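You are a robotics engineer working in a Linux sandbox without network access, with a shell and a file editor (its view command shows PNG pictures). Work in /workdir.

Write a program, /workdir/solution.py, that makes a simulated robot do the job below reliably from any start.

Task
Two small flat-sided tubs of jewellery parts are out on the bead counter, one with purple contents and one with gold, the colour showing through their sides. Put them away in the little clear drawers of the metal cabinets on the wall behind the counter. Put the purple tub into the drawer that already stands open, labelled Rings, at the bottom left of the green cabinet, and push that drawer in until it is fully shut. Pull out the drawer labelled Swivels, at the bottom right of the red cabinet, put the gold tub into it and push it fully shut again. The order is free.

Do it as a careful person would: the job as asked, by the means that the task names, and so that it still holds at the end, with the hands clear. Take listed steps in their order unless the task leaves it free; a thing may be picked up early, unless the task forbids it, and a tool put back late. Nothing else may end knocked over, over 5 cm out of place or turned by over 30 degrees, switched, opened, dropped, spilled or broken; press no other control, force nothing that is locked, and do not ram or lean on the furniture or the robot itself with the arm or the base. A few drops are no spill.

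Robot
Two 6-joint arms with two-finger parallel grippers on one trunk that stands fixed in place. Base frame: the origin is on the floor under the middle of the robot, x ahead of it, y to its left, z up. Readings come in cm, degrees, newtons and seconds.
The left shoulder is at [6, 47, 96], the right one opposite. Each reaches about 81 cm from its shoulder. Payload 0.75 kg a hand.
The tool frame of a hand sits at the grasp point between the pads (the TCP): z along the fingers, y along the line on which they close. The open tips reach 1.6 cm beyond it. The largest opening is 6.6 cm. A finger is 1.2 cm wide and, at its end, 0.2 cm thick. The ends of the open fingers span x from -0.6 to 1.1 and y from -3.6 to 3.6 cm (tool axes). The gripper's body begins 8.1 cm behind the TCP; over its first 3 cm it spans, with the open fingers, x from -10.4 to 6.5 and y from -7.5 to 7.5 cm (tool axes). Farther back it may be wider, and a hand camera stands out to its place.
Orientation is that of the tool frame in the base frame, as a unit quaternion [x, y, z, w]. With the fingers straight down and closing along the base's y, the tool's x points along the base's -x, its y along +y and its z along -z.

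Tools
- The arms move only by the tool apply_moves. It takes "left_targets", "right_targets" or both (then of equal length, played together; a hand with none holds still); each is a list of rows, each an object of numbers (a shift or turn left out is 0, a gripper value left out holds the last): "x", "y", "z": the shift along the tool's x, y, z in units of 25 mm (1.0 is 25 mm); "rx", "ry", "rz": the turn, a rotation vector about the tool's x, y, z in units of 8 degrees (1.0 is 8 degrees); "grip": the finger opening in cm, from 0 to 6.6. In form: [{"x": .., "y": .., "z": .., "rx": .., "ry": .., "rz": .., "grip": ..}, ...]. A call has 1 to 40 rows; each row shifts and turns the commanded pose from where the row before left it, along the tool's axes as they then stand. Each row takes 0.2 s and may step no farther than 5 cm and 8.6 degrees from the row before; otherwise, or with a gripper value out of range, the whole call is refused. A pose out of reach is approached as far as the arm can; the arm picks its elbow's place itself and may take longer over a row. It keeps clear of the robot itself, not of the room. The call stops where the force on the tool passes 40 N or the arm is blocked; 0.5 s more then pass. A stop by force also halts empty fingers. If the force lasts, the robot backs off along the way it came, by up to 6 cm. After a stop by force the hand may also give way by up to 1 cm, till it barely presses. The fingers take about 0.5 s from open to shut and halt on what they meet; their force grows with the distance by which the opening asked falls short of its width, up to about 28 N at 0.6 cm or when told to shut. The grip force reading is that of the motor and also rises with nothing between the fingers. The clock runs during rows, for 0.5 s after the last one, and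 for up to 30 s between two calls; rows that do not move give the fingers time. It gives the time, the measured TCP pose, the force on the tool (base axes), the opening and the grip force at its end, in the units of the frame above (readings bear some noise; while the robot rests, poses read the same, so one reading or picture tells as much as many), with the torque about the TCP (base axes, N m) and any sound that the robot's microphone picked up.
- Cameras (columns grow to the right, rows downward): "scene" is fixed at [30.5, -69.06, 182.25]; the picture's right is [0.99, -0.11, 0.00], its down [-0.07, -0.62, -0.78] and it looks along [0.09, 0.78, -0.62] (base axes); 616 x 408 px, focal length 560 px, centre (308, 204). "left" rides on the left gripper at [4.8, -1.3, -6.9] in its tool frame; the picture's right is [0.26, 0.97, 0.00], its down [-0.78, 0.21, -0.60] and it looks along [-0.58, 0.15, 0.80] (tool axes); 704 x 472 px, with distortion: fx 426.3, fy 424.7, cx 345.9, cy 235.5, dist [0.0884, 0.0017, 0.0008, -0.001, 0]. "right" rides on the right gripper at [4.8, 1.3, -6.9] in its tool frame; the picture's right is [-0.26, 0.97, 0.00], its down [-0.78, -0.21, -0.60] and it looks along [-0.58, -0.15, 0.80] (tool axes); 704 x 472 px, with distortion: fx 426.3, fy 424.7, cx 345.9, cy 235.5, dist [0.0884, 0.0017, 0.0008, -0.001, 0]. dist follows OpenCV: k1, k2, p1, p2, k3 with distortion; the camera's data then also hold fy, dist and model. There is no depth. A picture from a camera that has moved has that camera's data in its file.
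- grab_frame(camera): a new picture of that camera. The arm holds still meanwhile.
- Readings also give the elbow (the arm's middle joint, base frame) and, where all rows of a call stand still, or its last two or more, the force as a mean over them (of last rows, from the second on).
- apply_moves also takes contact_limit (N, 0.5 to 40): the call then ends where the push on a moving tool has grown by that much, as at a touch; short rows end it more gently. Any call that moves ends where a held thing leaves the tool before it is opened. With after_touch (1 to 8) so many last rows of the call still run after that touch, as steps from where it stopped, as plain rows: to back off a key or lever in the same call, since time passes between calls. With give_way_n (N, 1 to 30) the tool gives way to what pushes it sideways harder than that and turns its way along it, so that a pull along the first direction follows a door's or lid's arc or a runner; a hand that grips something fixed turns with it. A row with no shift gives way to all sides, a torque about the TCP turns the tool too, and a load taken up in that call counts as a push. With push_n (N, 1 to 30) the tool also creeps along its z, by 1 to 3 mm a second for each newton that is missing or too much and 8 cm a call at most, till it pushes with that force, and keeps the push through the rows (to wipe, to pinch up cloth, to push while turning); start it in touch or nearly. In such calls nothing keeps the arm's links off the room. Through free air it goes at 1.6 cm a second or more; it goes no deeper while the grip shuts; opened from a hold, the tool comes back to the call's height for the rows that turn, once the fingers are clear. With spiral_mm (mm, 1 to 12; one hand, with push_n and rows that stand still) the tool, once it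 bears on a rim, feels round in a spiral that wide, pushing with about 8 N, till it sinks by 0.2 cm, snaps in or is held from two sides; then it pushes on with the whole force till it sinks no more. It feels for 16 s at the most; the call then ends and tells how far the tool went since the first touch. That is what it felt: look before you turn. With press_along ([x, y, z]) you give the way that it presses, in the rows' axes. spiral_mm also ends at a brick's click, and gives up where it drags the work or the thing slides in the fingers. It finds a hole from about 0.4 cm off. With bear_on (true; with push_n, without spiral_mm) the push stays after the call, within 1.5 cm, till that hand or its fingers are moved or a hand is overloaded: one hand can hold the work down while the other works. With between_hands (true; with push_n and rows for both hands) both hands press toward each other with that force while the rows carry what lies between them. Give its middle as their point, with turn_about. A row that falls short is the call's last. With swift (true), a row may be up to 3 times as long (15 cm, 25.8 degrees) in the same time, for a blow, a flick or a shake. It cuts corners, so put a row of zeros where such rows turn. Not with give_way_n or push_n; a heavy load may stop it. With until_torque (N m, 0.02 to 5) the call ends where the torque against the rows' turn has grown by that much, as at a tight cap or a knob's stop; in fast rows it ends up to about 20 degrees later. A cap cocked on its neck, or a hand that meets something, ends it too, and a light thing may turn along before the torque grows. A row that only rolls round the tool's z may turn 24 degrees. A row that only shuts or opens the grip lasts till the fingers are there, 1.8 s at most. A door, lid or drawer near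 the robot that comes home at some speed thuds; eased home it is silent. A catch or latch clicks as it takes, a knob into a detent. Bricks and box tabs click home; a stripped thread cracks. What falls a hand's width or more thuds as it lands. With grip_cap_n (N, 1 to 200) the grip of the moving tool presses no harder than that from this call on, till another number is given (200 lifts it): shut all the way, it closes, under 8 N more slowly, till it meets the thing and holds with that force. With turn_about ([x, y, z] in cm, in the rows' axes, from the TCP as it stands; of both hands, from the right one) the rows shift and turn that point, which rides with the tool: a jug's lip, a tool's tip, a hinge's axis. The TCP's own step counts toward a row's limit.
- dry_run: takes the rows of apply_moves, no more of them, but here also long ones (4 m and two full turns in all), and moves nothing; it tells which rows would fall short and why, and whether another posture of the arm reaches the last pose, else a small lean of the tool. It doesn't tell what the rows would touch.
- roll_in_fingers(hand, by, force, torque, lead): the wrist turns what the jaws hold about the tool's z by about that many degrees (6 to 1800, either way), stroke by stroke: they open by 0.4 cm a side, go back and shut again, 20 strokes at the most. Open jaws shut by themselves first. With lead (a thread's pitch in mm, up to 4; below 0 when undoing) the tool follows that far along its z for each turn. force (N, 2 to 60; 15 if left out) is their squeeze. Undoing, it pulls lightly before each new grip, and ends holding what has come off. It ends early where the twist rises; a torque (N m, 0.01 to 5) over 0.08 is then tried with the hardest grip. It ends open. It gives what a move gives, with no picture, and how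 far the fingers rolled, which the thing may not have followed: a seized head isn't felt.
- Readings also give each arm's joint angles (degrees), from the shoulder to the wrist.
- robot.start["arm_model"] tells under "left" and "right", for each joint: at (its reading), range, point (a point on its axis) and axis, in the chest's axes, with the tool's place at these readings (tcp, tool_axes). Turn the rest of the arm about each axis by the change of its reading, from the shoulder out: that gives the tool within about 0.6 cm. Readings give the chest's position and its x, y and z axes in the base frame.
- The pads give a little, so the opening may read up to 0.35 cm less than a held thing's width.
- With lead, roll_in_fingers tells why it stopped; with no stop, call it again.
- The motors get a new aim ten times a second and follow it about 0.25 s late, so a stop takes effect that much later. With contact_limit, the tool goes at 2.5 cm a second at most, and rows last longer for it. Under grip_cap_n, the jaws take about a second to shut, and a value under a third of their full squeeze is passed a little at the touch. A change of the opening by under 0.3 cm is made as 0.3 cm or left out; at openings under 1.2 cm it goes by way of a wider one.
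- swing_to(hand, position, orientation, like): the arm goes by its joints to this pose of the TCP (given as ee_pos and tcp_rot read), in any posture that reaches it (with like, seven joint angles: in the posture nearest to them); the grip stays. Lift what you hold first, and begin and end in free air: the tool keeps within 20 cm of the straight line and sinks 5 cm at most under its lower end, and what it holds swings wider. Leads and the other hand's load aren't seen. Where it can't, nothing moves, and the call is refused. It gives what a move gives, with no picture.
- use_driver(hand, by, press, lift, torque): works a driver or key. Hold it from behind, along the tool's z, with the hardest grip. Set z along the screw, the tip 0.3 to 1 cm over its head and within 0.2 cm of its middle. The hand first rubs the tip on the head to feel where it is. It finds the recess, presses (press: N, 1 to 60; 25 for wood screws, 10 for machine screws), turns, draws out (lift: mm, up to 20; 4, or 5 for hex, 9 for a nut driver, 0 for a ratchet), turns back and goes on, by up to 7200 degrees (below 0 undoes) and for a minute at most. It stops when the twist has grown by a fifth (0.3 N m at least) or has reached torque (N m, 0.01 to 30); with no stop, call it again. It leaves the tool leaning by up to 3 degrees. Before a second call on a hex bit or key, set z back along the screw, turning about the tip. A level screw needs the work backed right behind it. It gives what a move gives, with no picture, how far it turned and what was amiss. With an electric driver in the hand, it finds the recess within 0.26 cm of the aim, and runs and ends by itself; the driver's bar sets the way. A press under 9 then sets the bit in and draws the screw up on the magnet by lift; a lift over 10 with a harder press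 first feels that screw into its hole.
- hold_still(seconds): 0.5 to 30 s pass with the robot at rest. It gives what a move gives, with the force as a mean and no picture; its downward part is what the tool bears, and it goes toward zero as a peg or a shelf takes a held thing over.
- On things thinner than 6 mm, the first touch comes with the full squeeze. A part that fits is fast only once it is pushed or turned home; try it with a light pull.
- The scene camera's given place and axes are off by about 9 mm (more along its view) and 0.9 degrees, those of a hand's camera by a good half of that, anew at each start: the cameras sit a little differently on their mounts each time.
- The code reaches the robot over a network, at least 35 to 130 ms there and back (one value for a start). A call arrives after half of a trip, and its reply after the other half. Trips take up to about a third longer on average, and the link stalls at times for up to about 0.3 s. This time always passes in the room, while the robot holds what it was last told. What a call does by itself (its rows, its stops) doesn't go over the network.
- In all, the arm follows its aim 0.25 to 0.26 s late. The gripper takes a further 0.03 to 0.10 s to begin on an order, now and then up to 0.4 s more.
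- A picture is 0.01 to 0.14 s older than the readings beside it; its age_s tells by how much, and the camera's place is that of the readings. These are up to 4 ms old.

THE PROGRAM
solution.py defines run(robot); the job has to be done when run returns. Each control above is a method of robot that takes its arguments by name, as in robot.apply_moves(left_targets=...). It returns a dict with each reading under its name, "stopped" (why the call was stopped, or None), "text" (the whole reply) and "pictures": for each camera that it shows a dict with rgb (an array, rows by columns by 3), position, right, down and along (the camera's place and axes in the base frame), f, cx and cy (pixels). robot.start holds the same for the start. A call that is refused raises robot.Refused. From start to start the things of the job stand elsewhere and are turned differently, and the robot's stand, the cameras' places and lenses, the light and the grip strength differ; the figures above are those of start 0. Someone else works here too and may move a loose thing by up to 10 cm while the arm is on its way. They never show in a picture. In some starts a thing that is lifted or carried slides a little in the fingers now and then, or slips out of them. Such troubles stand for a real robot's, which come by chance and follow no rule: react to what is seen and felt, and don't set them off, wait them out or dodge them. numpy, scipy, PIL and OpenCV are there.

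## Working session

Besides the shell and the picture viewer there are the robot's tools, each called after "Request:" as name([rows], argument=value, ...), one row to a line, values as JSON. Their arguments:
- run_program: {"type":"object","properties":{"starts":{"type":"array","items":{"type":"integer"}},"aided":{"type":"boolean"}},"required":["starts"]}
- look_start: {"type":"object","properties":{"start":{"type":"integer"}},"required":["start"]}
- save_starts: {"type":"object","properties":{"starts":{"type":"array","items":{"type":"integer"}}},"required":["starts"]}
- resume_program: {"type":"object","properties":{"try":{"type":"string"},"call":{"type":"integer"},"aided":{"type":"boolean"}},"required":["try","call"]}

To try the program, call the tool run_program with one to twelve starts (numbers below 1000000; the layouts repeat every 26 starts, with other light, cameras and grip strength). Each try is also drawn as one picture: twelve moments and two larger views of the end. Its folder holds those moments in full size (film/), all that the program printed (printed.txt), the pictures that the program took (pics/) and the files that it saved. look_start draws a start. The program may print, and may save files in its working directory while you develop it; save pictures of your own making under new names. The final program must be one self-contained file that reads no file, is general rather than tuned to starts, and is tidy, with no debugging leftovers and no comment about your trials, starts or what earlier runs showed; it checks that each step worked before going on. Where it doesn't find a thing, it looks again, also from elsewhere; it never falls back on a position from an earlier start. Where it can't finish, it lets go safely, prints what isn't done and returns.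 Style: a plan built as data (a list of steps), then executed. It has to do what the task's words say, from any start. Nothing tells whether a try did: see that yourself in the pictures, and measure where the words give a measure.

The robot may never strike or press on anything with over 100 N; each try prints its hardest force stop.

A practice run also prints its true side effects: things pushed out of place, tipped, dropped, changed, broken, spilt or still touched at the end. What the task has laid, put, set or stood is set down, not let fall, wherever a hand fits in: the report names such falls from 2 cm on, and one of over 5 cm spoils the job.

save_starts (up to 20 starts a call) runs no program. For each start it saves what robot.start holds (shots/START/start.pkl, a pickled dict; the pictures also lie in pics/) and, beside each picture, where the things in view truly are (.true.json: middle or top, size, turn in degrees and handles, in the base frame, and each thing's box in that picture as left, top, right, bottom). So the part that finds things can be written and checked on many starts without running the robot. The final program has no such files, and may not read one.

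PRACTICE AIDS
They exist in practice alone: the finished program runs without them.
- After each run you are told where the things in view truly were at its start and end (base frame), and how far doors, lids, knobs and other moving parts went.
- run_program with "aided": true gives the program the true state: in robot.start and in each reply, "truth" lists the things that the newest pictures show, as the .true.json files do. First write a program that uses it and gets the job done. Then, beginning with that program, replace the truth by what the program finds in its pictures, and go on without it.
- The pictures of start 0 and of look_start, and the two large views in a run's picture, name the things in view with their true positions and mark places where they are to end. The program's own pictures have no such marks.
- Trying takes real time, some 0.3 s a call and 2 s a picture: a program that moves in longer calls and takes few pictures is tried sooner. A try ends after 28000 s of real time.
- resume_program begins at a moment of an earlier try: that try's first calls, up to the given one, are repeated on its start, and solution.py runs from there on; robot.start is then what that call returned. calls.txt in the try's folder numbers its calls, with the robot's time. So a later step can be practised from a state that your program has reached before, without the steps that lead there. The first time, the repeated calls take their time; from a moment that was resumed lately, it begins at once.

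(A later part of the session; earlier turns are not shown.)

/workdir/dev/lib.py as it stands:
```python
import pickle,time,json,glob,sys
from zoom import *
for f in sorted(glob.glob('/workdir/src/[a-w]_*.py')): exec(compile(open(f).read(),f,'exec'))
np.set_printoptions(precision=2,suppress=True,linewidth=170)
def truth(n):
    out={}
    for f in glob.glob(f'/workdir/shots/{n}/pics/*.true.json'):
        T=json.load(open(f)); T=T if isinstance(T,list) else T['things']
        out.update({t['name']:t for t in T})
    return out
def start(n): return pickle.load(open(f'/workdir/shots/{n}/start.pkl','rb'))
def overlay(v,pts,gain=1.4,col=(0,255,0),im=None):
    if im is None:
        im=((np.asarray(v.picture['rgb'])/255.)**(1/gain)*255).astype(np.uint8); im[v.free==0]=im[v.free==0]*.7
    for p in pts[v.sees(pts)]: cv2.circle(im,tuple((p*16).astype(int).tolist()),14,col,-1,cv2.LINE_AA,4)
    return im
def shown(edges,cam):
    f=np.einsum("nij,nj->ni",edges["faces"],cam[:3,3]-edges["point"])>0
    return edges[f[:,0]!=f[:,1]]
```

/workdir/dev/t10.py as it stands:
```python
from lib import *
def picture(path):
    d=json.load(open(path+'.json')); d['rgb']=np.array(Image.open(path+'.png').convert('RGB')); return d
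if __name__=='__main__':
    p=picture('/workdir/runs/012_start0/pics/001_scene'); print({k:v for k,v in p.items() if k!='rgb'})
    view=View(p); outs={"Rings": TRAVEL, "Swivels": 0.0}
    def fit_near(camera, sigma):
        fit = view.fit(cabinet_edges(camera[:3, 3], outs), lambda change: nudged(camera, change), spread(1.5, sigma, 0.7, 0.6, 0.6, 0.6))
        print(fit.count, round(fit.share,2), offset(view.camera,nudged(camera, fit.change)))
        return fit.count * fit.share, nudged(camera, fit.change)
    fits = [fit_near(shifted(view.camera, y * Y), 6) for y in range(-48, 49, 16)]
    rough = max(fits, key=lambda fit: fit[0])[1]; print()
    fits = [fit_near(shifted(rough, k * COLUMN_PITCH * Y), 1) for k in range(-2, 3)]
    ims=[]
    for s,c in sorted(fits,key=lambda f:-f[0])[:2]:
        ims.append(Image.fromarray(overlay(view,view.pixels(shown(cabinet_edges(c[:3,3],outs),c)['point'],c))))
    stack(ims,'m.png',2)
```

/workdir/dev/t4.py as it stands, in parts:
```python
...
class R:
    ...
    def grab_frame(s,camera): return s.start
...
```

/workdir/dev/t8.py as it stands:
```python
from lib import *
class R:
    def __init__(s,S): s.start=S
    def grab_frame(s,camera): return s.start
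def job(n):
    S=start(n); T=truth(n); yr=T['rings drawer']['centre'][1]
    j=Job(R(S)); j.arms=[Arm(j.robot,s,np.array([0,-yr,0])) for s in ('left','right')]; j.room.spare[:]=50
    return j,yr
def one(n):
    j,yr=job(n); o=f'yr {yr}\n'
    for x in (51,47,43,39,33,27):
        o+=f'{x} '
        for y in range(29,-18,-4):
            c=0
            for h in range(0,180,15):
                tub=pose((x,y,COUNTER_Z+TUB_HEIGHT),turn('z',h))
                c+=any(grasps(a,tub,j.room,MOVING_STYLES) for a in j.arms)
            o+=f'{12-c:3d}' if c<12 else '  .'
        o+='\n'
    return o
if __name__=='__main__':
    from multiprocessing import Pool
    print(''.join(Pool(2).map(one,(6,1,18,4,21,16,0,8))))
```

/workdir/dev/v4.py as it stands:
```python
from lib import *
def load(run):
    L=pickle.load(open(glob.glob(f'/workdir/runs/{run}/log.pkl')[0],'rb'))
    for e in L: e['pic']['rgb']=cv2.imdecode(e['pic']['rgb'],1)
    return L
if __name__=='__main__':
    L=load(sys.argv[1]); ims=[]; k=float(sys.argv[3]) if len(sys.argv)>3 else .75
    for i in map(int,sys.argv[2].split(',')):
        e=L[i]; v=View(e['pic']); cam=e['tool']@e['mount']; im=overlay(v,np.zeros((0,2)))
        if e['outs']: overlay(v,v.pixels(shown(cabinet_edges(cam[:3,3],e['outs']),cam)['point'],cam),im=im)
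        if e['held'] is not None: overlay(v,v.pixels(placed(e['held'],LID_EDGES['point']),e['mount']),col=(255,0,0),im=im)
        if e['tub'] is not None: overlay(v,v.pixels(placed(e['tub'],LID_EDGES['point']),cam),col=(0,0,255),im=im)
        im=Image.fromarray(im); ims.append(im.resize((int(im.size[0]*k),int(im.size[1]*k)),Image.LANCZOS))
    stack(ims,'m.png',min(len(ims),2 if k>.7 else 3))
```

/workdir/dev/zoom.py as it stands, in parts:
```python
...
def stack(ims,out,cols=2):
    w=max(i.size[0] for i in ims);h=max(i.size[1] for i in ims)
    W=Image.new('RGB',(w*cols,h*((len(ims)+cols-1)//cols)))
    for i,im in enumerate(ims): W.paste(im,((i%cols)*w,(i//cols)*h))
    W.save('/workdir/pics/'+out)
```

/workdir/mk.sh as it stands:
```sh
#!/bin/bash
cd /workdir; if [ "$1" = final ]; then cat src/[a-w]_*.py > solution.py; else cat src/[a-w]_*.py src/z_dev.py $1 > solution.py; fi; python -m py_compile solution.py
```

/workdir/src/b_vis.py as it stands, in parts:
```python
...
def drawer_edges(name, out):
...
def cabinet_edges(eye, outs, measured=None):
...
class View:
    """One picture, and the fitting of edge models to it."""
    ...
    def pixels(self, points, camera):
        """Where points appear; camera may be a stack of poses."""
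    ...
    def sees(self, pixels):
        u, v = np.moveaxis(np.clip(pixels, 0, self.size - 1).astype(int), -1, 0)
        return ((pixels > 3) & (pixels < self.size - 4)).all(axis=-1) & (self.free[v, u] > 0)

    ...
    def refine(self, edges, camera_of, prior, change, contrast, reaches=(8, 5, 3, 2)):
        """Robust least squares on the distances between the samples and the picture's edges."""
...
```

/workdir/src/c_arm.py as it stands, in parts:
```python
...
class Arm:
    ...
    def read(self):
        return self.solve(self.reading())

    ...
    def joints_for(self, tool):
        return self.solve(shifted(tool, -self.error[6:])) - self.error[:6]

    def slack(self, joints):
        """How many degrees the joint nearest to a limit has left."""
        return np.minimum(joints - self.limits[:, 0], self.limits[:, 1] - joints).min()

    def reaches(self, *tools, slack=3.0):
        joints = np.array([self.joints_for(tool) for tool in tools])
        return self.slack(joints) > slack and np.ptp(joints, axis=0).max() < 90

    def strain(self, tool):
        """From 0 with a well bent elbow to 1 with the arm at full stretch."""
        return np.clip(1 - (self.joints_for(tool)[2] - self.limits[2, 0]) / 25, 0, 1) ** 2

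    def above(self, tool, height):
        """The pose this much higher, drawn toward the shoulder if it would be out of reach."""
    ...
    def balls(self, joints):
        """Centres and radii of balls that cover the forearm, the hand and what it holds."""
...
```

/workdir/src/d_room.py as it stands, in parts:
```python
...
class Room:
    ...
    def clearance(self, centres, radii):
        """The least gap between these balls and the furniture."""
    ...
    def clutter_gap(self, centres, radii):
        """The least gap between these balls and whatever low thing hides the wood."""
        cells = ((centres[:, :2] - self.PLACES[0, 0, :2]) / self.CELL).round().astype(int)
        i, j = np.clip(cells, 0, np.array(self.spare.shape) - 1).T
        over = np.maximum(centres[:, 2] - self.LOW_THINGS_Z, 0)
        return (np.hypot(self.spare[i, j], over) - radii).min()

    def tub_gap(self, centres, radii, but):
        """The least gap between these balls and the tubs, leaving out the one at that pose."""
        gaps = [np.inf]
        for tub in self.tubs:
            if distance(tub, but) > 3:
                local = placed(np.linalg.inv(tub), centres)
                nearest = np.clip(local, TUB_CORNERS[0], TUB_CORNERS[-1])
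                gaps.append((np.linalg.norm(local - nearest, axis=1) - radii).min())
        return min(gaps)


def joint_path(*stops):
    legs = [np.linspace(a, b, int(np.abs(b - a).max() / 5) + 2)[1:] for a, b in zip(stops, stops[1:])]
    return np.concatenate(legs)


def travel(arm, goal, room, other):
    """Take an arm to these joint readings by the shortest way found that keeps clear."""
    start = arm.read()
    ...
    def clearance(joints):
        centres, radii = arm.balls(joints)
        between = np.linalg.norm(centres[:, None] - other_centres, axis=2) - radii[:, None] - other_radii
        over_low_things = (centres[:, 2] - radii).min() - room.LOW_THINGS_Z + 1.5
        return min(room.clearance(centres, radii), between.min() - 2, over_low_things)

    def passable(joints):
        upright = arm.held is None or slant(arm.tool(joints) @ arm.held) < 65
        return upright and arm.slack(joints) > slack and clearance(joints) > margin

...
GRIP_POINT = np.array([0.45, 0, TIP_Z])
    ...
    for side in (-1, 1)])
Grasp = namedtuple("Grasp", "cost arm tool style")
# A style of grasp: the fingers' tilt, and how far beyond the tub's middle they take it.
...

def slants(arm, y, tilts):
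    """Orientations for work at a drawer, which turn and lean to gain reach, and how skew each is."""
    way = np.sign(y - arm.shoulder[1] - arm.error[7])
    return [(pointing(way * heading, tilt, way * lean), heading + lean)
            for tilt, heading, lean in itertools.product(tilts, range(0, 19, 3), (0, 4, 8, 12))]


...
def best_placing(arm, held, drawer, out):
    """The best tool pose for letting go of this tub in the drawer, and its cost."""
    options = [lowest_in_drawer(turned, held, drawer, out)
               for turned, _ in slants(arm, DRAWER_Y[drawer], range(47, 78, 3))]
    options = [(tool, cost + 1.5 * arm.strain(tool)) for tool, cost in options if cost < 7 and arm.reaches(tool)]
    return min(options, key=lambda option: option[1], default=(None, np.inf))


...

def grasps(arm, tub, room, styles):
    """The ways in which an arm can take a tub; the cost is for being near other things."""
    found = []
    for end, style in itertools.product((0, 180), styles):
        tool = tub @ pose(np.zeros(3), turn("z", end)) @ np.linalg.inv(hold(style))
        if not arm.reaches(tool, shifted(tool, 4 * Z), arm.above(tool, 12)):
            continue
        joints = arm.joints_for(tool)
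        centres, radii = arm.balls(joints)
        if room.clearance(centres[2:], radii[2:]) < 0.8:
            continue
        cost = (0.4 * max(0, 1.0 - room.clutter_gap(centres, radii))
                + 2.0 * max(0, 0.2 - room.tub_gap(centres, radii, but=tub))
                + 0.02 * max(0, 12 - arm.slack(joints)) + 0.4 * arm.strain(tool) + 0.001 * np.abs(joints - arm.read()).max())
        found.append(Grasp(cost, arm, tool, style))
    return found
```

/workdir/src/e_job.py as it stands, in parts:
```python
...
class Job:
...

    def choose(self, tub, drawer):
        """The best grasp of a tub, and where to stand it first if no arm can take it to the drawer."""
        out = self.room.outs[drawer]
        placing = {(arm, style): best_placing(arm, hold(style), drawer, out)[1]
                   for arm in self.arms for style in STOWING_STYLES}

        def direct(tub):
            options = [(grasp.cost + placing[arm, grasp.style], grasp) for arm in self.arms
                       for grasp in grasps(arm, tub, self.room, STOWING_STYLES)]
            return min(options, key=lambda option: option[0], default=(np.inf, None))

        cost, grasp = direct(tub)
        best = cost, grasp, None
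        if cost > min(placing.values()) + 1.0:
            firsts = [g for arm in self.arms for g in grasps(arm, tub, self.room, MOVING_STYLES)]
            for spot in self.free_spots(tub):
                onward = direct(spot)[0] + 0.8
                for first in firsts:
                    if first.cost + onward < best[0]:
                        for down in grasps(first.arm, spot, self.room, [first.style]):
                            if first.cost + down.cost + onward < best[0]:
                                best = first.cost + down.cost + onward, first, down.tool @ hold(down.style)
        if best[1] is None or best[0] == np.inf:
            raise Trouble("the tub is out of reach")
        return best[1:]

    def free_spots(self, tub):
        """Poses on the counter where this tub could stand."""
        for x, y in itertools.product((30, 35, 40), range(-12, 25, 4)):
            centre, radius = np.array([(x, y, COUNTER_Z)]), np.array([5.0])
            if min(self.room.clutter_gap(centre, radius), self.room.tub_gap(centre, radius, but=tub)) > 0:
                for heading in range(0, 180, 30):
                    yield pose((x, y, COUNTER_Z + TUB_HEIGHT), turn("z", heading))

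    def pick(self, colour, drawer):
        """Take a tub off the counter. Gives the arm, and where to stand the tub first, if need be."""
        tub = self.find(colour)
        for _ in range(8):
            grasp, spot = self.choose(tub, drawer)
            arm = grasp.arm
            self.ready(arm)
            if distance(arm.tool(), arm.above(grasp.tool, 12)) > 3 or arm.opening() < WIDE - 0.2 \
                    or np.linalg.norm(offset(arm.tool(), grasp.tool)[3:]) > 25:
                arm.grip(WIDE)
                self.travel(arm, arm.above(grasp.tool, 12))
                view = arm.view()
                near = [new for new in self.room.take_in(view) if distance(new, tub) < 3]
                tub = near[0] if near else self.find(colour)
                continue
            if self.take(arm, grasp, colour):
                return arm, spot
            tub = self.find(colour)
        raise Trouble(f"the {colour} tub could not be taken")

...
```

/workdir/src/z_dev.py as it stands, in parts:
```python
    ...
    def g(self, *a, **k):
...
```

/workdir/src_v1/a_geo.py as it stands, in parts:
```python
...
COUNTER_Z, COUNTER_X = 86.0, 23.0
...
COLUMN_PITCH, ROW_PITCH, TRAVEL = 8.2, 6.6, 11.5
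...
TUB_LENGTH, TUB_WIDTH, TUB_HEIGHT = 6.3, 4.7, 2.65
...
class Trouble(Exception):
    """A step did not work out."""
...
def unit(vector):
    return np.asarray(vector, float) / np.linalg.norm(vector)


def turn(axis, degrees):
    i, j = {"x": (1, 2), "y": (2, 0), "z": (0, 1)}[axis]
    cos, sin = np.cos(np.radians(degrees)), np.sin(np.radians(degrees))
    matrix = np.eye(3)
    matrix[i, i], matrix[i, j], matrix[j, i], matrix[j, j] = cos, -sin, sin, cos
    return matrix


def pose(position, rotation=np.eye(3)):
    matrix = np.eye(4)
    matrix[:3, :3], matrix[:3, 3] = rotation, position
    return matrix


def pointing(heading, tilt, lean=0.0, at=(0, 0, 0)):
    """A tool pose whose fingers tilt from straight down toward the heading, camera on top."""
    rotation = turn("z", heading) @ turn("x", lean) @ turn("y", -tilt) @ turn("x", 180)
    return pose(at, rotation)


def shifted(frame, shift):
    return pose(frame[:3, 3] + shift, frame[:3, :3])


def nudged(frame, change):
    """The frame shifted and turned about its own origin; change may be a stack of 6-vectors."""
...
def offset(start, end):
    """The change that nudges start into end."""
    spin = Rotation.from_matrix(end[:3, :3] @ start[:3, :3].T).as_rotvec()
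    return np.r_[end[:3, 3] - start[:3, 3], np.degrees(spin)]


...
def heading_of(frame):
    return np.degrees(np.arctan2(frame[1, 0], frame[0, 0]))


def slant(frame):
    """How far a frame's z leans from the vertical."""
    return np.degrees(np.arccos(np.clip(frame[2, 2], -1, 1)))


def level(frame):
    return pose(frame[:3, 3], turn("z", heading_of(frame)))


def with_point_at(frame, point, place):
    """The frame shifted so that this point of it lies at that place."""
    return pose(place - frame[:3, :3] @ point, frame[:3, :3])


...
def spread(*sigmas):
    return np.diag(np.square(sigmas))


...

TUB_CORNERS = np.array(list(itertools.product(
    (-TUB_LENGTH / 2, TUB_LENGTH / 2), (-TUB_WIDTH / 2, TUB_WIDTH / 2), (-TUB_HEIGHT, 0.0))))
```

View /workdir/pics/m.png

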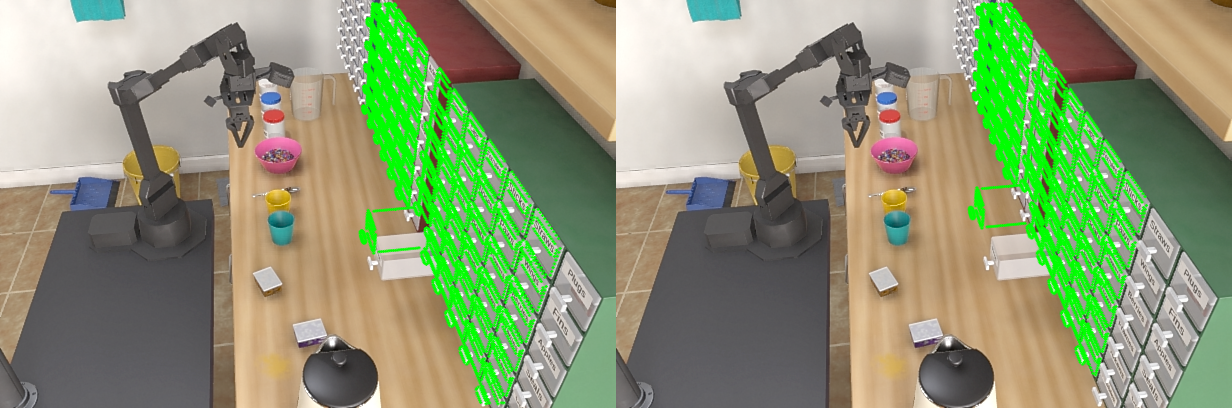

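```bash
cd /workdir/dev; cat > t11.py <<'EOF'
from t10 import *
cv2.setNumThreads(1)
outs={"Rings": TRAVEL, "Swivels": 0.0}
def survey(view,log):
    def fit_near(camera, sigma):
        fit = view.fit(cabinet_edges(camera[:3, 3], outs), lambda change: nudged(camera, change), spread(1.5, sigma, 0.7, 0.6, 0.6, 0.6))
        return fit.count * fit.share, nudged(camera, fit.change)
    def judge(camera):
        prior=spread(.2,.3,.2,.1,.1,.1)
        a=view.refine(shown(cabinet_edges(camera[:3,3],outs),camera),lambda c:nudged(camera,c),prior,np.zeros(6),.06,(3,2))
        camera=nudged(camera,a.change)
        b=view.refine(shown(drawer_edges('Rings',TRAVEL),camera),lambda c:nudged(camera,c),spread(.1,.1,.1,.02,.02,.02),np.zeros(6),.06,(3,2))
        return a.count*a.share,b.share,b.count,camera
    fits = [fit_near(shifted(view.camera, y * Y), 6) for y in range(-48, 49, 16)]
    best = max(fits, key=lambda fit: fit[0])
    for _ in range(2):
        best=max(best,fit_near(best[1],1),key=lambda fit:fit[0])
    js=[judge(shifted(best[1], k * COLUMN_PITCH * Y)) for k in range(-3,4)]
    return js
def one(a):
    n,path=a
    T=truth(n); yr=T['rings drawer']['centre'][1]
    view=View(picture(path)); js=survey(view,None)
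    err=[offset(view.camera,j[3])[1]+yr for j in js]; k=int(np.argmin(np.abs(err)))
    rest=js[:k]+js[k+1:]
    return f'{n} k{k-3} err {err[k]:.1f} true {js[k][0]:.0f} {js[k][1]:.2f} n{js[k][2]} | other {max(j[0] for j in rest):.0f} {max(j[1] for j in rest):.2f} n{max(j[2] for j in rest)} | ratio {js[k][0]/max(j[0] for j in rest):.2f} {js[k][0]*js[k][1]/max(j[0]*j[1] for j in rest):.2f}'
if __name__=='__main__':
    items=[(n,f'/workdir/shots/{n}/pics/000_scene') for n in range(26)]+[(int(d.split('start')[1].split('/')[0]),d[:-4]) for d in sorted(glob.glob('/workdir/runs/01*/pics/001_scene.png'))]
    from multiprocessing import Pool
    print('\n'.join(Pool(2).map(one,items)))
EOF
time OMP_NUM_THREADS=1 python t11.py
```

```text
0 k0 err 0.4 true 1705 0.68 n109 | other 1362 0.17 n28 | ratio 1.25 4.87
1 k0 err -0.3 true 3794 0.78 n125 | other 3024 0.28 n41 | ratio 1.25 6.20
2 k0 err -0.6 true 3201 0.74 n119 | other 2517 0.34 n54 | ratio 1.27 2.91
3 k0 err -0.2 true 3268 0.78 n125 | other 2496 0.25 n40 | ratio 1.31 5.77
4 k0 err -1.1 true 3666 0.75 n120 | other 2803 0.28 n44 | ratio 1.31 4.63
5 k0 err -0.5 true 3573 0.77 n123 | other 2623 0.28 n44 | ratio 1.36 4.53
6 k0 err -0.0 true 1728 0.68 n108 | other 1495 0.26 n42 | ratio 1.16 3.74
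7 k0 err -0.4 true 2259 0.68 n109 | other 1760 0.21 n34 | ratio 1.28 5.04
8 k0 err 0.0 true 2425 0.74 n119 | other 1744 0.19 n31 | ratio 1.39 6.56
9 k0 err -0.5 true 2897 0.79 n127 | other 2122 0.24 n39 | ratio 1.37 6.73
10 k0 err 1.5 true 2990 0.85 n136 | other 2104 0.19 n31 | ratio 1.42 7.73
11 k0 err 0.3 true 2018 0.64 n103 | other 1567 0.21 n34 | ratio 1.29 5.25
12 k0 err -0.9 true 4136 0.82 n131 | other 3165 0.21 n34 | ratio 1.31 5.06
13 k0 err -0.2 true 2956 0.74 n119 | other 2332 0.20 n29 | ratio 1.27 6.09
14 k0 err -0.0 true 3919 0.57 n92 | other 3128 0.24 n39 | ratio 1.25 3.63
15 k0 err -1.5 true 2626 0.80 n128 | other 2188 0.24 n39 | ratio 1.20 4.41
16 k0 err 0.5 true 3117 0.77 n123 | other 2284 0.36 n58 | ratio 1.36 4.26
17 k0 err -0.9 true 2436 0.82 n132 | other 1716 0.22 n34 | ratio 1.42 6.05
18 k0 err -0.1 true 2904 0.73 n117 | other 2370 0.38 n60 | ratio 1.23 3.68
19 k0 err 1.2 true 3348 0.77 n123 | other 2685 0.28 n44 | ratio 1.25 3.49
20 k0 err -1.1 true 3000 0.72 n115 | other 2241 0.32 n51 | ratio 1.34 5.62
21 k0 err 0.7 true 3035 0.82 n131 | other 2207 0.21 n34 | ratio 1.38 8.13
22 k0 err 0.6 true 3059 0.87 n139 | other 2282 0.28 n45 | ratio 1.34 6.66
23 k0 err -0.8 true 2442 0.76 n122 | other 1729 0.20 n32 | ratio 1.41 8.84
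24 k0 err -0.1 true 3181 0.80 n128 | other 2435 0.24 n39 | ratio 1.31 7.11
25 k0 err 0.5 true 4109 0.75 n120 | other 3299 0.33 n52 | ratio 1.25 5.15
1 k0 err -0.3 true 3798 0.78 n125 | other 2998 0.29 n46 | ratio 1.27 5.30
9 k0 err -0.5 true 2891 0.82 n131 | other 2098 0.27 n43 | ratio 1.38 6.28
14 k0 err -0.0 true 3920 0.59 n94 | other 3122 0.26 n41 | ratio 1.26 3.67
21 k0 err 0.7 true 3056 0.80 n128 | other 2217 0.23 n37 | ratio 1.38 6.99
24 k0 err -0.1 true 3185 0.78 n124 | other 2404 0.23 n36 | ratio 1.32 7.25
4 k0 err -1.1 true 3663 0.75 n120 | other 2790 0.26 n41 | ratio 1.31 4.77
0 k0 err 0.4 true 1722 0.69 n110 | other 1383 0.18 n29 | ratio 1.25 4.72
10 k0 err 1.5 true 2993 0.84 n135 | other 2111 0.19 n31 | ratio 1.42 8.32
11 k0 err 0.3 true 2012 0.64 n102 | other 1553 0.18 n29 | ratio 1.30 6.10
12 k0 err -0.9 true 4118 0.82 n132 | other 3178 0.21 n33 | ratio 1.30 5.18
13 k0 err -0.2 true 2950 0.74 n118 | other 2324 0.20 n32 | ratio 1.27 6.28
21 k0 err 0.7 true 3056 0.80 n128 | other 2217 0.23 n37 | ratio 1.38 6.99
3 k0 err -0.2 true 3263 0.78 n124 | other 2496 0.21 n33 | ratio 1.31 6.93
7 k0 err -0.4 true 2257 0.64 n102 | other 1758 0.21 n34 | ratio 1.28 4.74
real	2m49.987s
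user	5m3.789s
sys	0m30.101s
```

```bash
cd /workdir/dev; cat > t12.py <<'EOF'
from v4 import *
L=load('012_start11'); ims=[]
for i,e in enumerate(L[:22]):
    v=View(e['pic']); cam=e['tool']@e['mount']
    for P,tag in (((36.2,-1.6,88.3),'side'),((27.8,14.8,87.4),'gold')):
        p=v.pixels(np.array([P]),cam)[0]
        if i>=5 and v.sees(p[None])[0] and (tag=='side' or i in (6,7)) and (e['side']!='scene' or i==6):
            r=e['pic']['f']*5.5/np.linalg.norm(cam[:3,3]-P); print(i,e['side'],p,cam[:3,3],tag)
            ims.append(Image.fromarray(e['pic']['rgb']).crop((p[0]-r,p[1]-r,p[0]+r,p[1]+r)).resize((320,320),Image.BICUBIC))
stack(ims[:12],'m.png',4)
EOF
python t12.py
```

```text
6 scene [238.25 392.12] [ 40.43 -35.22 166.7 ] side
6 scene [185.35 317.49] [ 40.43 -35.22 166.7 ] gold
7 right [514.79 257.26] [ 36.5    5.69 122.13] side
7 right [291.93 323.93] [ 36.5    5.69 122.13] gold
9 right [334.18 234.86] [ 36.09  -8.27 122.01] side
13 right [499.06 396.97] [ 47.76   5.72 121.64] side
15 right [335.58 379.02] [ 47.25  -8.55 122.09] side
17 right [697.73 439.78] [ 46.55  18.69 122.14] side
21 right [505.84 263.57] [ 36.64   5.38 122.72] side
```

View /workdir/pics/m.png

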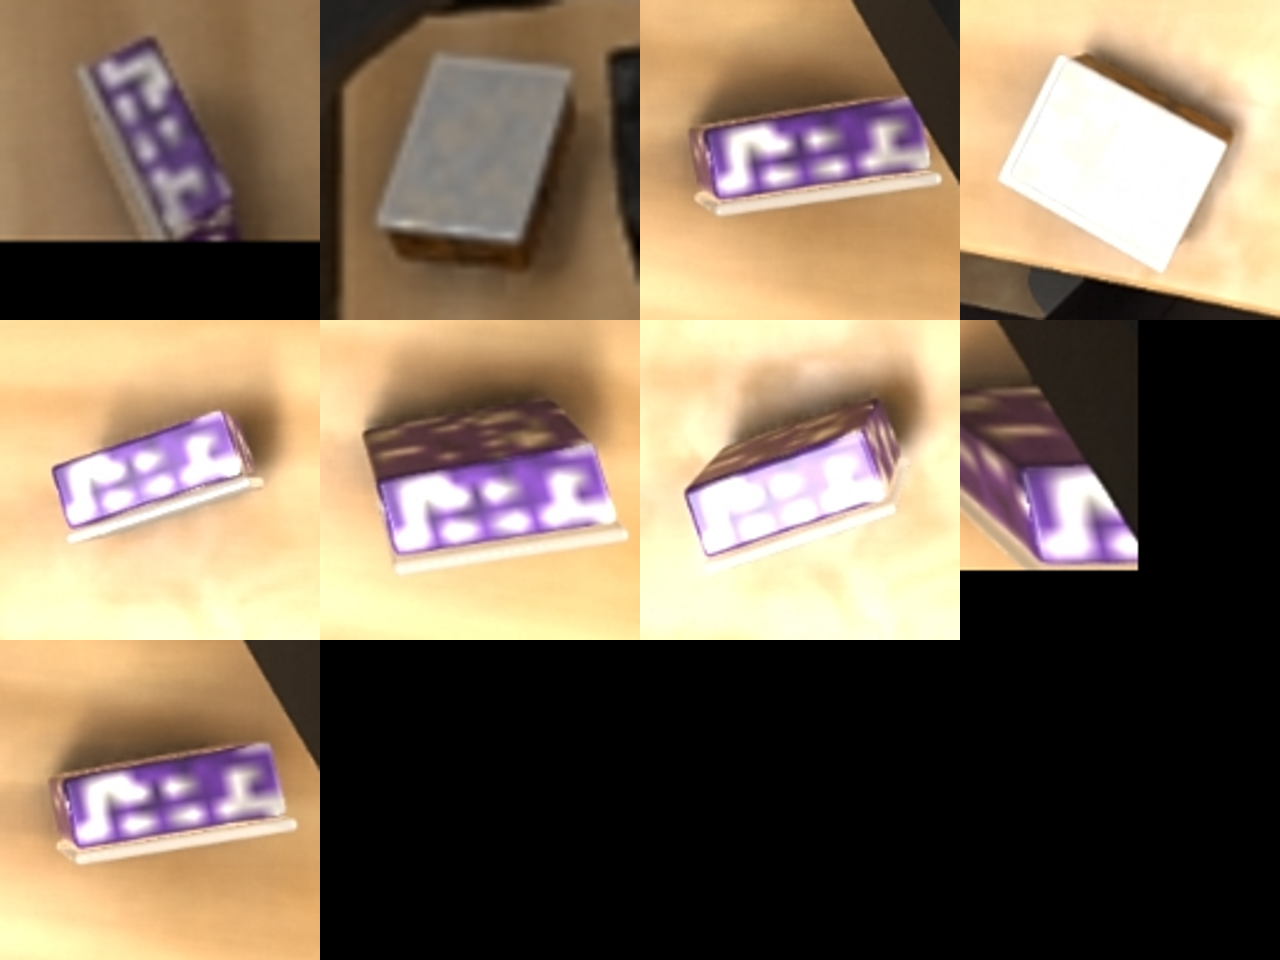

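```bash
cd /workdir; ls runs/012_start11/pics/*true* 2>/dev/null | head -3; python - <<'EOF'
import json
T=json.load(open('/workdir/shots/11/pics/000_scene.true.json'))
T=T if isinstance(T,list) else T['things']
for t in T[:4]: print(t)
EOF
cat > /tmp/x.py <<'EOF'

def run(robot):
    print(list(robot.start.keys()))
    r = robot.grab_frame(camera="scene")
    for t in r["truth"]:
        if t["name"] == "rings tub": print(t)
EOF
./mk.sh /tmp/x.py
```

```text
{'name': 'rings tub', 'centre': [30.4, -16.0, 87.4], 'size': [4.7, 6.3, 2.8], 'yaw': 86.0, 'tilt': 0, 'foot_top_z': [86.0, 88.7], 'box': [182, 338, 220, 372]}
{'name': 'rings compartment', 'top': [59.6, -22.8, 98.8], 'size': [6.6, 10.0], 'yaw': -90.0}
{'name': 'rings drawer', 'centre': [61.4, -22.8, 100.4], 'handles': [[52.7, -22.8, 100.2]], 'moves': 'slides', 'axis': [-1.0, 0.0, 0.0], 'now': 11.5, 'shut_open': [0.0, 11.5], 'box': [333, 283, 432, 355]}
{'name': 'swivels drawer', 'centre': [72.9, -8.8, 100.4], 'handles': [[64.2, -8.8, 100.2]], 'moves': 'slides', 'axis': [-1.0, 0.0, 0.0], 'now': 0.0, 'shut_open': [0.0, 11.5], 'box': [377, 220, 400, 267]}
```

Request:
resume_program(try="012_start11", call=22, aided=true)

```text
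start 11: the program ran to its end; ended at 56 s after 1 calls; force stops 0; side effects: none; picture: runs/013_start11/film.png
truly, at the start (base frame, cm): rings tub middle [30.4, -16.0, 87.4], turned 86.0 degrees; rings compartment top [59.6, -22.8, 98.8], turned -90.0 degrees; rings drawer middle [61.4, -22.8, 100.4], slid to 11.5 (shut 0.0, open 11.5); swivels drawer middle [72.9, -8.8, 100.4], slid to 0.0 (shut 0.0, open 11.5); swivels tub middle [27.8, -8.0, 87.4], turned 162.0 degrees; spare jar cap middle [38.0, 51.0, 94.1], turned -90.0 degrees; spare jar middle [38.0, 51.0, 90.2], turned -90.0 degrees; glass gravel jar cap middle [38.0, 63.0, 94.1], turned -90.0 degrees; kettle lid middle [41.1, -53.5, 107.5], turned to -0.0 degrees (shut 0.0, open 82.0); glass gravel jar middle [38.0, 63.0, 90.2], turned -90.0 degrees; measuring jug middle [51.5, 65.0, 93.2], turned 0.0 degrees; bead jar cap middle [38.0, 75.0, 94.1], turned -90.0 degrees; sequin bowl middle [50.3, 33.0, 88.8], turned 0.0 degrees; bead jar middle [38.0, 75.0, 90.2], turned -90.0 degrees; fish tub middle [70.1, -31.0, 120.1], turned -89.0 degrees; suckers tub middle [70.1, -22.8, 126.7], turned -95.0 degrees
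truly, at the end (base frame, cm): rings tub middle [36.2, -24.4, 88.3], turned 112.0 degrees; rings compartment top [59.6, -22.8, 98.8], turned -90.0 degrees; rings drawer middle [61.4, -22.8, 100.4], slid to 11.5 (shut 0.0, open 11.5); swivels drawer middle [72.9, -8.8, 100.4], slid to 0.0 (shut 0.0, open 11.5); swivels tub middle [27.8, -8.0, 87.4], turned 162.0 degrees; swivels compartment top [71.1, -8.8, 98.8], turned -90.0 degrees; snow tub middle [70.1, -22.8, 113.5], turned -90.0 degrees; labels tub middle [70.1, -31.0, 106.9], turned -93.0 degrees; snow drawer middle [72.9, -22.8, 113.6], slid to -0.0 (shut 0.0, open 11.5); fish tub middle [70.1, -31.0, 120.1], turned -89.0 degrees; spare jar cap middle [38.0, 51.0, 94.1], turned -90.0 degrees; wax drawer middle [72.9, -22.8, 107.0], slid to 0.0 (shut 0.0, open 11.5); crowns drawer middle [72.9, -22.8, 120.2], slid to 0.0 (shut 0.0, open 11.5); suns drawer middle [72.9, -31.0, 113.6], slid to 0.0 (shut 0.0, open 11.5); suckers tub middle [70.1, -22.8, 126.7], turned -95.0 degrees; tabs tub middle [70.1, -8.8, 113.5], turned -89.0 degrees
truly, parts that move: rings drawer slides from 0 (shut) to 115 (open) mm: 115 at the start, 115 to 115 on the way, 115 at the end; swivels drawer slides from 0 (shut) to 115 (open) mm: 0 at the start, 0 to 0 on the way, 0 at the end; kettle lid turns from 0 (shut) to 82 (open) degrees: -0 at the start, -0 to -0 on the way, -0 at the end; snow drawer slides from 0 (shut) to 115 (open) mm: -0 at the start, -0 to -0 on the way, -0 at the end; wax drawer slides from 0 (shut) to 115 (open) mm: 0 at the start, 0 to 0 on the way, 0 at the end; crowns drawer slides from 0 (shut) to 115 (open) mm: 0 at the start, 0 to 0 on the way, 0 at the end; suns drawer slides from 0 (shut) to 115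 (open) mm: 0 at the start, 0 to 0 on the way, 0 at the end; labels drawer slides from 0 (shut) to 115 (open) mm: 0 at the start, 0 to 0 on the way, 0 at the end
['stopped', 'text', 't', 'left_ee_pos', 'left_tcp_rot', 'left_wrist_force', 'left_ft_torque', 'left_opening', 'left_grip_force', 'left_joint angles', 'left_elbow', 'right_ee_pos', 'right_tcp_rot', 'right_wrist_force', 'right_ft_torque', 'right_opening', 'right_grip_force', 'right_joint angles', 'right_elbow', 'chest position', 'chest axes', 'taken', 'truth', 'pictures', 'arm_model']
{'name': 'rings tub', 'centre': [36.2, -24.4, 88.3], 'size': [4.7, 6.3, 2.8], 'yaw': 112.0, 'tilt': 90, 'foot_top_z': [86.0, 90.7]}
```

```bash
cd /workdir; cat > dev/sub.py <<'EOF'
def sub(path, pairs):
    path='/workdir/src/'+path
    s=open(path).read()
    for a,b in pairs:
        assert s.count(a)==1,(path,a,s.count(a))
        s=s.replace(a,b)
    open(path,'w').write(s)
def between(path, first, after, new):
    """replace from the text first up to (not including) the text after"""
    path='/workdir/src/'+path
    s=open(path).read()
    assert s.count(first)==1,(first,s.count(first))
    i=s.index(first); j=len(s) if after is None else s.index(after,i+1)
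    open(path,'w').write(s[:i]+new+s[j:])
EOF
cd dev; python - <<'EOF'
from sub import *
sub('a_geo.py',[('''def level(frame):
    return pose(frame[:3, 3], turn("z", heading_of(frame)))
''','''def upmost(frame):
    """The axis of a frame, with its sign, that points most nearly up."""
    axis = np.abs(frame[2, :3]).argmax()
    return np.sign(frame[2, axis]) * np.eye(3)[axis]


def level(frame):
    """The frame turned so that this axis points straight up."""
    lean = np.cross(frame[:3, :3] @ upmost(frame), Z) + 1e-12
    return nudged(frame, np.r_[0, 0, 0, unit(lean) * np.degrees(np.arcsin(np.linalg.norm(lean)))])
'''),
('''TUB_CORNERS = np.array(list(itertools.product(
    (-TUB_LENGTH / 2, TUB_LENGTH / 2), (-TUB_WIDTH / 2, TUB_WIDTH / 2), (-TUB_HEIGHT, 0.0))))
''','''TUB_SIZE, TUB_MIDDLE = np.array([TUB_LENGTH, TUB_WIDTH, TUB_HEIGHT]), -TUB_HEIGHT / 2 * Z
TUB_CORNERS = TUB_MIDDLE + TUB_SIZE * list(itertools.product((-0.5, 0.5), repeat=3))
RESTS = {"upright": np.eye(3), "on end": turn("y", 90), "on its side": turn("x", 90),
         "upside down": turn("x", 180)}


def rest_of(tub):
    """How a tub rests: one of RESTS."""
    x, y, z = upmost(tub)
    return "on end" if x else "on its side" if y else "upright" if z > 0 else "upside down"


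def resting(rest, x, y, heading):
    """The pose of a tub that rests on the counter in this way."""
    rotation = turn("z", heading) @ RESTS[rest]
    height = np.abs(rotation[2]) @ TUB_SIZE
    return with_point_at(pose(np.zeros(3), rotation), TUB_MIDDLE, (x, y, COUNTER_Z + height / 2))
''')])
between('d_room.py','Grasp = namedtuple','def slants(','''Grasp = namedtuple("Grasp", "cost arm tool held style")
# A style of grasp: the fingers' tilt, and where they grip, from the near (-1) to the far end (1).
STOWING_STYLES = [(tilt, 1.0) for tilt in range(0, 31, 5)]
MOVING_STYLES = list(itertools.product((0, 10, 20, 30, 38), (0.0, -0.7, 1.0)))
TURNING_STYLES = [(tilt, -0.8) for tilt in (32, 38, 44, 50)]


def hold(style, up=Z, heading=0):
    """The pose in the tool frame of a tub that is taken in this style while that axis of it is up."""
    tilt, where = style
    across = Z if up[1] else Y
    along = np.cross(across, up)
    top = pose(TUB_MIDDLE + up * TUB_SIZE / 2, np.array([along, across, up]).T @ turn("z", heading))
    grip = where * (np.abs(along) @ TUB_SIZE / 2 - 1.0) * X - 1.0 * Z
    return np.linalg.inv(top @ with_point_at(pointing(0, tilt), GRIP_POINT, grip))


''')
between('d_room.py','def grasps(',None,'''def effort(arm, tool, room, tub):
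    """The cost of having the hand at this pose round a tub; it grows near limits and other things."""
    if tool[2, 2] > -0.45 or not arm.reaches(tool, shifted(tool, 4 * Z), arm.above(tool, 12)):
        return np.inf
    joints = arm.joints_for(tool)
    centres, radii = arm.balls(joints)
    if room.clearance(centres[2:], radii[2:]) < 0.8:
        return np.inf
    return (0.4 * max(0, 1.0 - room.clutter_gap(centres, radii))
            + 2.0 * max(0, 0.2 - room.tub_gap(centres, radii, but=tub))
            + 0.02 * max(0, 12 - arm.slack(joints)) + 0.4 * arm.strain(tool)
            + 0.001 * np.abs(joints - arm.read()).max())


def grasps(arms, tub, room, styles):
    """The ways in which the arms can take a tub, the easiest first."""
    found = []
    for arm, heading, style in itertools.product(arms, (0, 180), styles):
        held = hold(style, upmost(tub), heading)
        tool = tub @ np.linalg.inv(held)
        found.append(Grasp(effort(arm, tool, room, tub), arm, tool, held, style))
    return sorted((grasp for grasp in found if grasp.cost < np.inf), key=lambda grasp: grasp.cost)


def best_move(firsts, tub, room, rest, onward, limit=np.inf):
    """The grasp and the spot with which a tub is best set down in this rest, or None.

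    onward(spot) is the cost of going on from there; all told, it has to stay under the limit.
    """
    best, spots = None, [(onward(spot), spot) for spot in room.free_spots(tub, rest)]
    for further, spot in sorted(spots, key=lambda pair: pair[0]):
        for first, heading in itertools.product(firsts, (0, 180)):
            if further + first.cost < limit:
                down = spot @ pose(np.zeros(3), turn("z", heading))
                cost = further + first.cost + effort(first.arm, down @ np.linalg.inv(first.held), room, tub)
                if cost < limit:
                    best, limit = (first, down), cost
    return best
''')
sub('d_room.py',[('''        return min(gaps)
''','''        return min(gaps)

    def free_spots(self, tub, rest):
        """Poses on the counter where this tub could be set down in this rest."""
        for x, y in itertools.product((30, 35, 40), range(-12, 25, 4)):
            centre, radius = np.array([(x, y, COUNTER_Z)]), np.array([5.0])
            if min(self.clutter_gap(centre, radius), self.tub_gap(centre, radius, but=tub)) > 0:
                for heading in range(0, 180 if rest == "upright" else 360, 30):
                    yield resting(rest, x, y, heading)
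'''),
('''        upright = arm.held is None or slant(arm.tool(joints) @ arm.held) < 65
        return upright and arm.slack''','''        return arm.slack''')])
between('e_job.py','    def choose(self','    def pick(self','''    def choose(self, tub, drawer):
        """The best grasp of a tub, and where to set it down if it cannot go straight to the drawer.

        A tipped tub is righted by quarter turns: first onto its end, and from there onto its bottom.
        """
        arms, room, rest = self.arms, self.room, rest_of(tub)
        placing = {(arm, style): best_placing(arm, hold(style), drawer, room.outs[drawer])[1]
                   for arm in arms for style in STOWING_STYLES}

        def stowing(tub):
            return [grasp._replace(cost=grasp.cost + placing[grasp.arm, grasp.style])
                    for grasp in grasps(arms, tub, room, STOWING_STYLES)]

        def from_lid_side(tub):
            return [grasp for grasp in grasps(arms, tub, room, TURNING_STYLES) if grasp.held[2, 2] < -0.6]

        def least(options):
            return lambda spot: min((grasp.cost for grasp in options(spot)), default=np.inf)

        movable = grasps(arms, tub, room, MOVING_STYLES)
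        if rest == "upright":
            direct, cost = stowing(tub), least(stowing)(tub)
            choice = None
            if cost > min(placing.values()) + 1.0:
                choice = best_move(movable, tub, room, "upright", least(stowing), cost - 0.8)
            if choice is None and cost < np.inf:
                choice = min(direct, key=lambda grasp: grasp.cost), None
        elif rest == "on end":
            choice = (best_move(from_lid_side(tub), tub, room, "upright", least(stowing))
                      or best_move(movable, tub, room, rest, least(from_lid_side)))
        else:
            turnable = grasps(arms, tub, room, TURNING_STYLES)
            choice = (best_move(turnable, tub, room, "on end", least(from_lid_side))
                      or best_move(movable, tub, room, rest,
                                   least(lambda spot: grasps(arms, spot, room, TURNING_STYLES))))
        if choice is None:
            raise Trouble("the tub is out of reach")
        return choice

''')
EOF
cat > t13.py <<'EOF'
from t8 import *
def one(a):
    n,rest,seed=a; j,yr=job(n); r=np.random.default_rng(seed)
    tub=resting(rest,r.uniform(26,45),r.uniform(-12,24),r.uniform(0,360)); o=f'yr {yr} {rest} {tub[:2,3]}'; t0=time.time()
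    for k in range(5):
        try: g,spot=j.choose(tub,'Rings')
        except Trouble as e: return o+' '+str(e)
        if spot is None: return o+f' -> stow {g.arm.side[0]} {time.time()-t0:.0f}s'
        d=spot@np.linalg.inv(g.held)
        o+=f' -> {g.arm.side[0]}{g.style[0]} c{g.cost:.2f} {rest_of(spot)} c{effort(g.arm,d,j.room,tub):.2f} j{g.arm.joints_for(d)[3:].round()}'; tub=spot
    return o+' LOOP'
if __name__=='__main__':
    from multiprocessing import Pool
    print('\n'.join(Pool(2).map(one,[(n,rest,10*n+k) for n in (6,1,18,4,21,0) for k,rest in enumerate(list(RESTS)[1:])])))
EOF
time OMP_NUM_THREADS=1 python t13.py
```

```text
yr -32.8 on end [ 33.41 -10.58] -> r44 c0.04 upright c0.07 j[-60.  50. 106.] -> stow r 7s
yr -32.8 on its side [31.95 16.42] -> r32 c0.11 on end c0.10 j[-98.  38. 129.] -> r50 c0.06 upright c0.07 j[-50.  49.  96.] -> stow r 13s
yr -32.8 upside down [37.58 14.92] -> r44 c0.07 on end c0.08 j[-65.  46. 112.] -> r44 c0.03 upright c0.07 j[-60.  50. 106.] -> stow r 13s
yr -22.8 on end [44.79 -5.69] -> r30 c0.05 on end c0.03 j[20. 94. 40.] -> r38 c0.03 upright c0.06 j[-50.  89. 109.] -> stow r 22s
yr -22.8 on its side [27.65  7.04] -> r50 c0.10 on end c0.09 j[-36.  36.  57.] -> r50 c0.05 upright c0.06 j[-40.  86. 105.] -> stow r 14s
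yr -22.8 upside down [30.77 22.08] -> l44 c0.08 on end c0.07 j[-48.  39.  72.] -> r38 c0.04 upright c0.06 j[-50.  89. 109.] -> stow r 15s
yr -12.8 on end [35.69 11.62] -> l50 c0.08 upright c0.07 j[ 28.  46. -45.] -> stow r 8s
yr -12.8 on its side [41.35 10.47] -> r50 c0.07 on end c0.07 j[ 31.  38. -48.] -> l38 c0.06 upright c0.07 j[ 49.  39. -66.] -> stow r 16s
yr -12.8 upside down [29.15 -0.54] -> r38 c0.05 on end c0.07 j[-52.  39.  71.] -> l38 c0.06 upright c0.07 j[ 49.  39. -66.] -> stow r 12s
yr -2.8 on end [41.11 12.49] -> l0 c0.05 on end c0.05 j[-0. 65. 47.] -> l38 c0.05 upright c0.07 j[ 53.  38. -72.] -> stow r 20s
yr -2.8 on its side [45.07 14.71] -> l50 c0.06 on end c0.07 j[ 31.  37. -49.] -> r38 c0.06 upright c0.12 j[-75.  47. 122.] -> stow r 15s
yr -2.8 upside down [40.71  3.8 ] -> l0 c0.07 upside down c0.05 j[-0. 58. 49.] -> l44 c0.05 on end c0.08 j[-52.  42.  80.] -> r38 c0.06 upright c0.12 j[-75.  47. 122.] -> stow r 24s
yr 2.2 on end [38.58 13.29] -> l38 c0.19 upright c0.12 j[  71.   53. -124.] -> stow l 7s
yr 2.2 on its side [35.77  1.26] -> l50 c0.07 on end c0.06 j[ 32.  49. -54.] -> r50 c0.07 upright c0.07 j[ 31.  42. -50.] -> stow l 15s
yr 2.2 upside down [36.88 -1.38] -> r44 c0.08 on end c0.08 j[-44.  51.  69.] -> l50 c0.05 upright c0.09 j[ 66.  25. -93.] -> stow l 15s
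yr 12.2 on end [39.38 -1.95] -> l10 c0.04 on end c0.05 j[ 3. 73. 17.] -> l38 c0.03 upright c0.08 j[-59.  66. 114.] -> stow l 20s
yr 12.2 on its side [36.77 21.4 ] -> l50 c0.04 on end c0.10 j[-33.  82. 135.] -> l38 c0.03 upright c0.08 j[-59.  66. 114.] -> stow l 10s
yr 12.2 upside down [30.97 -1.25] -> l32 c0.19 on end c0.08 j[-53. 101. 113.] -> l50 c0.05 upright c0.07 j[-45.  63. 102.] -> stow l 9s
real	2m27.191s
user	4m14.818s
sys	0m0.226s
```

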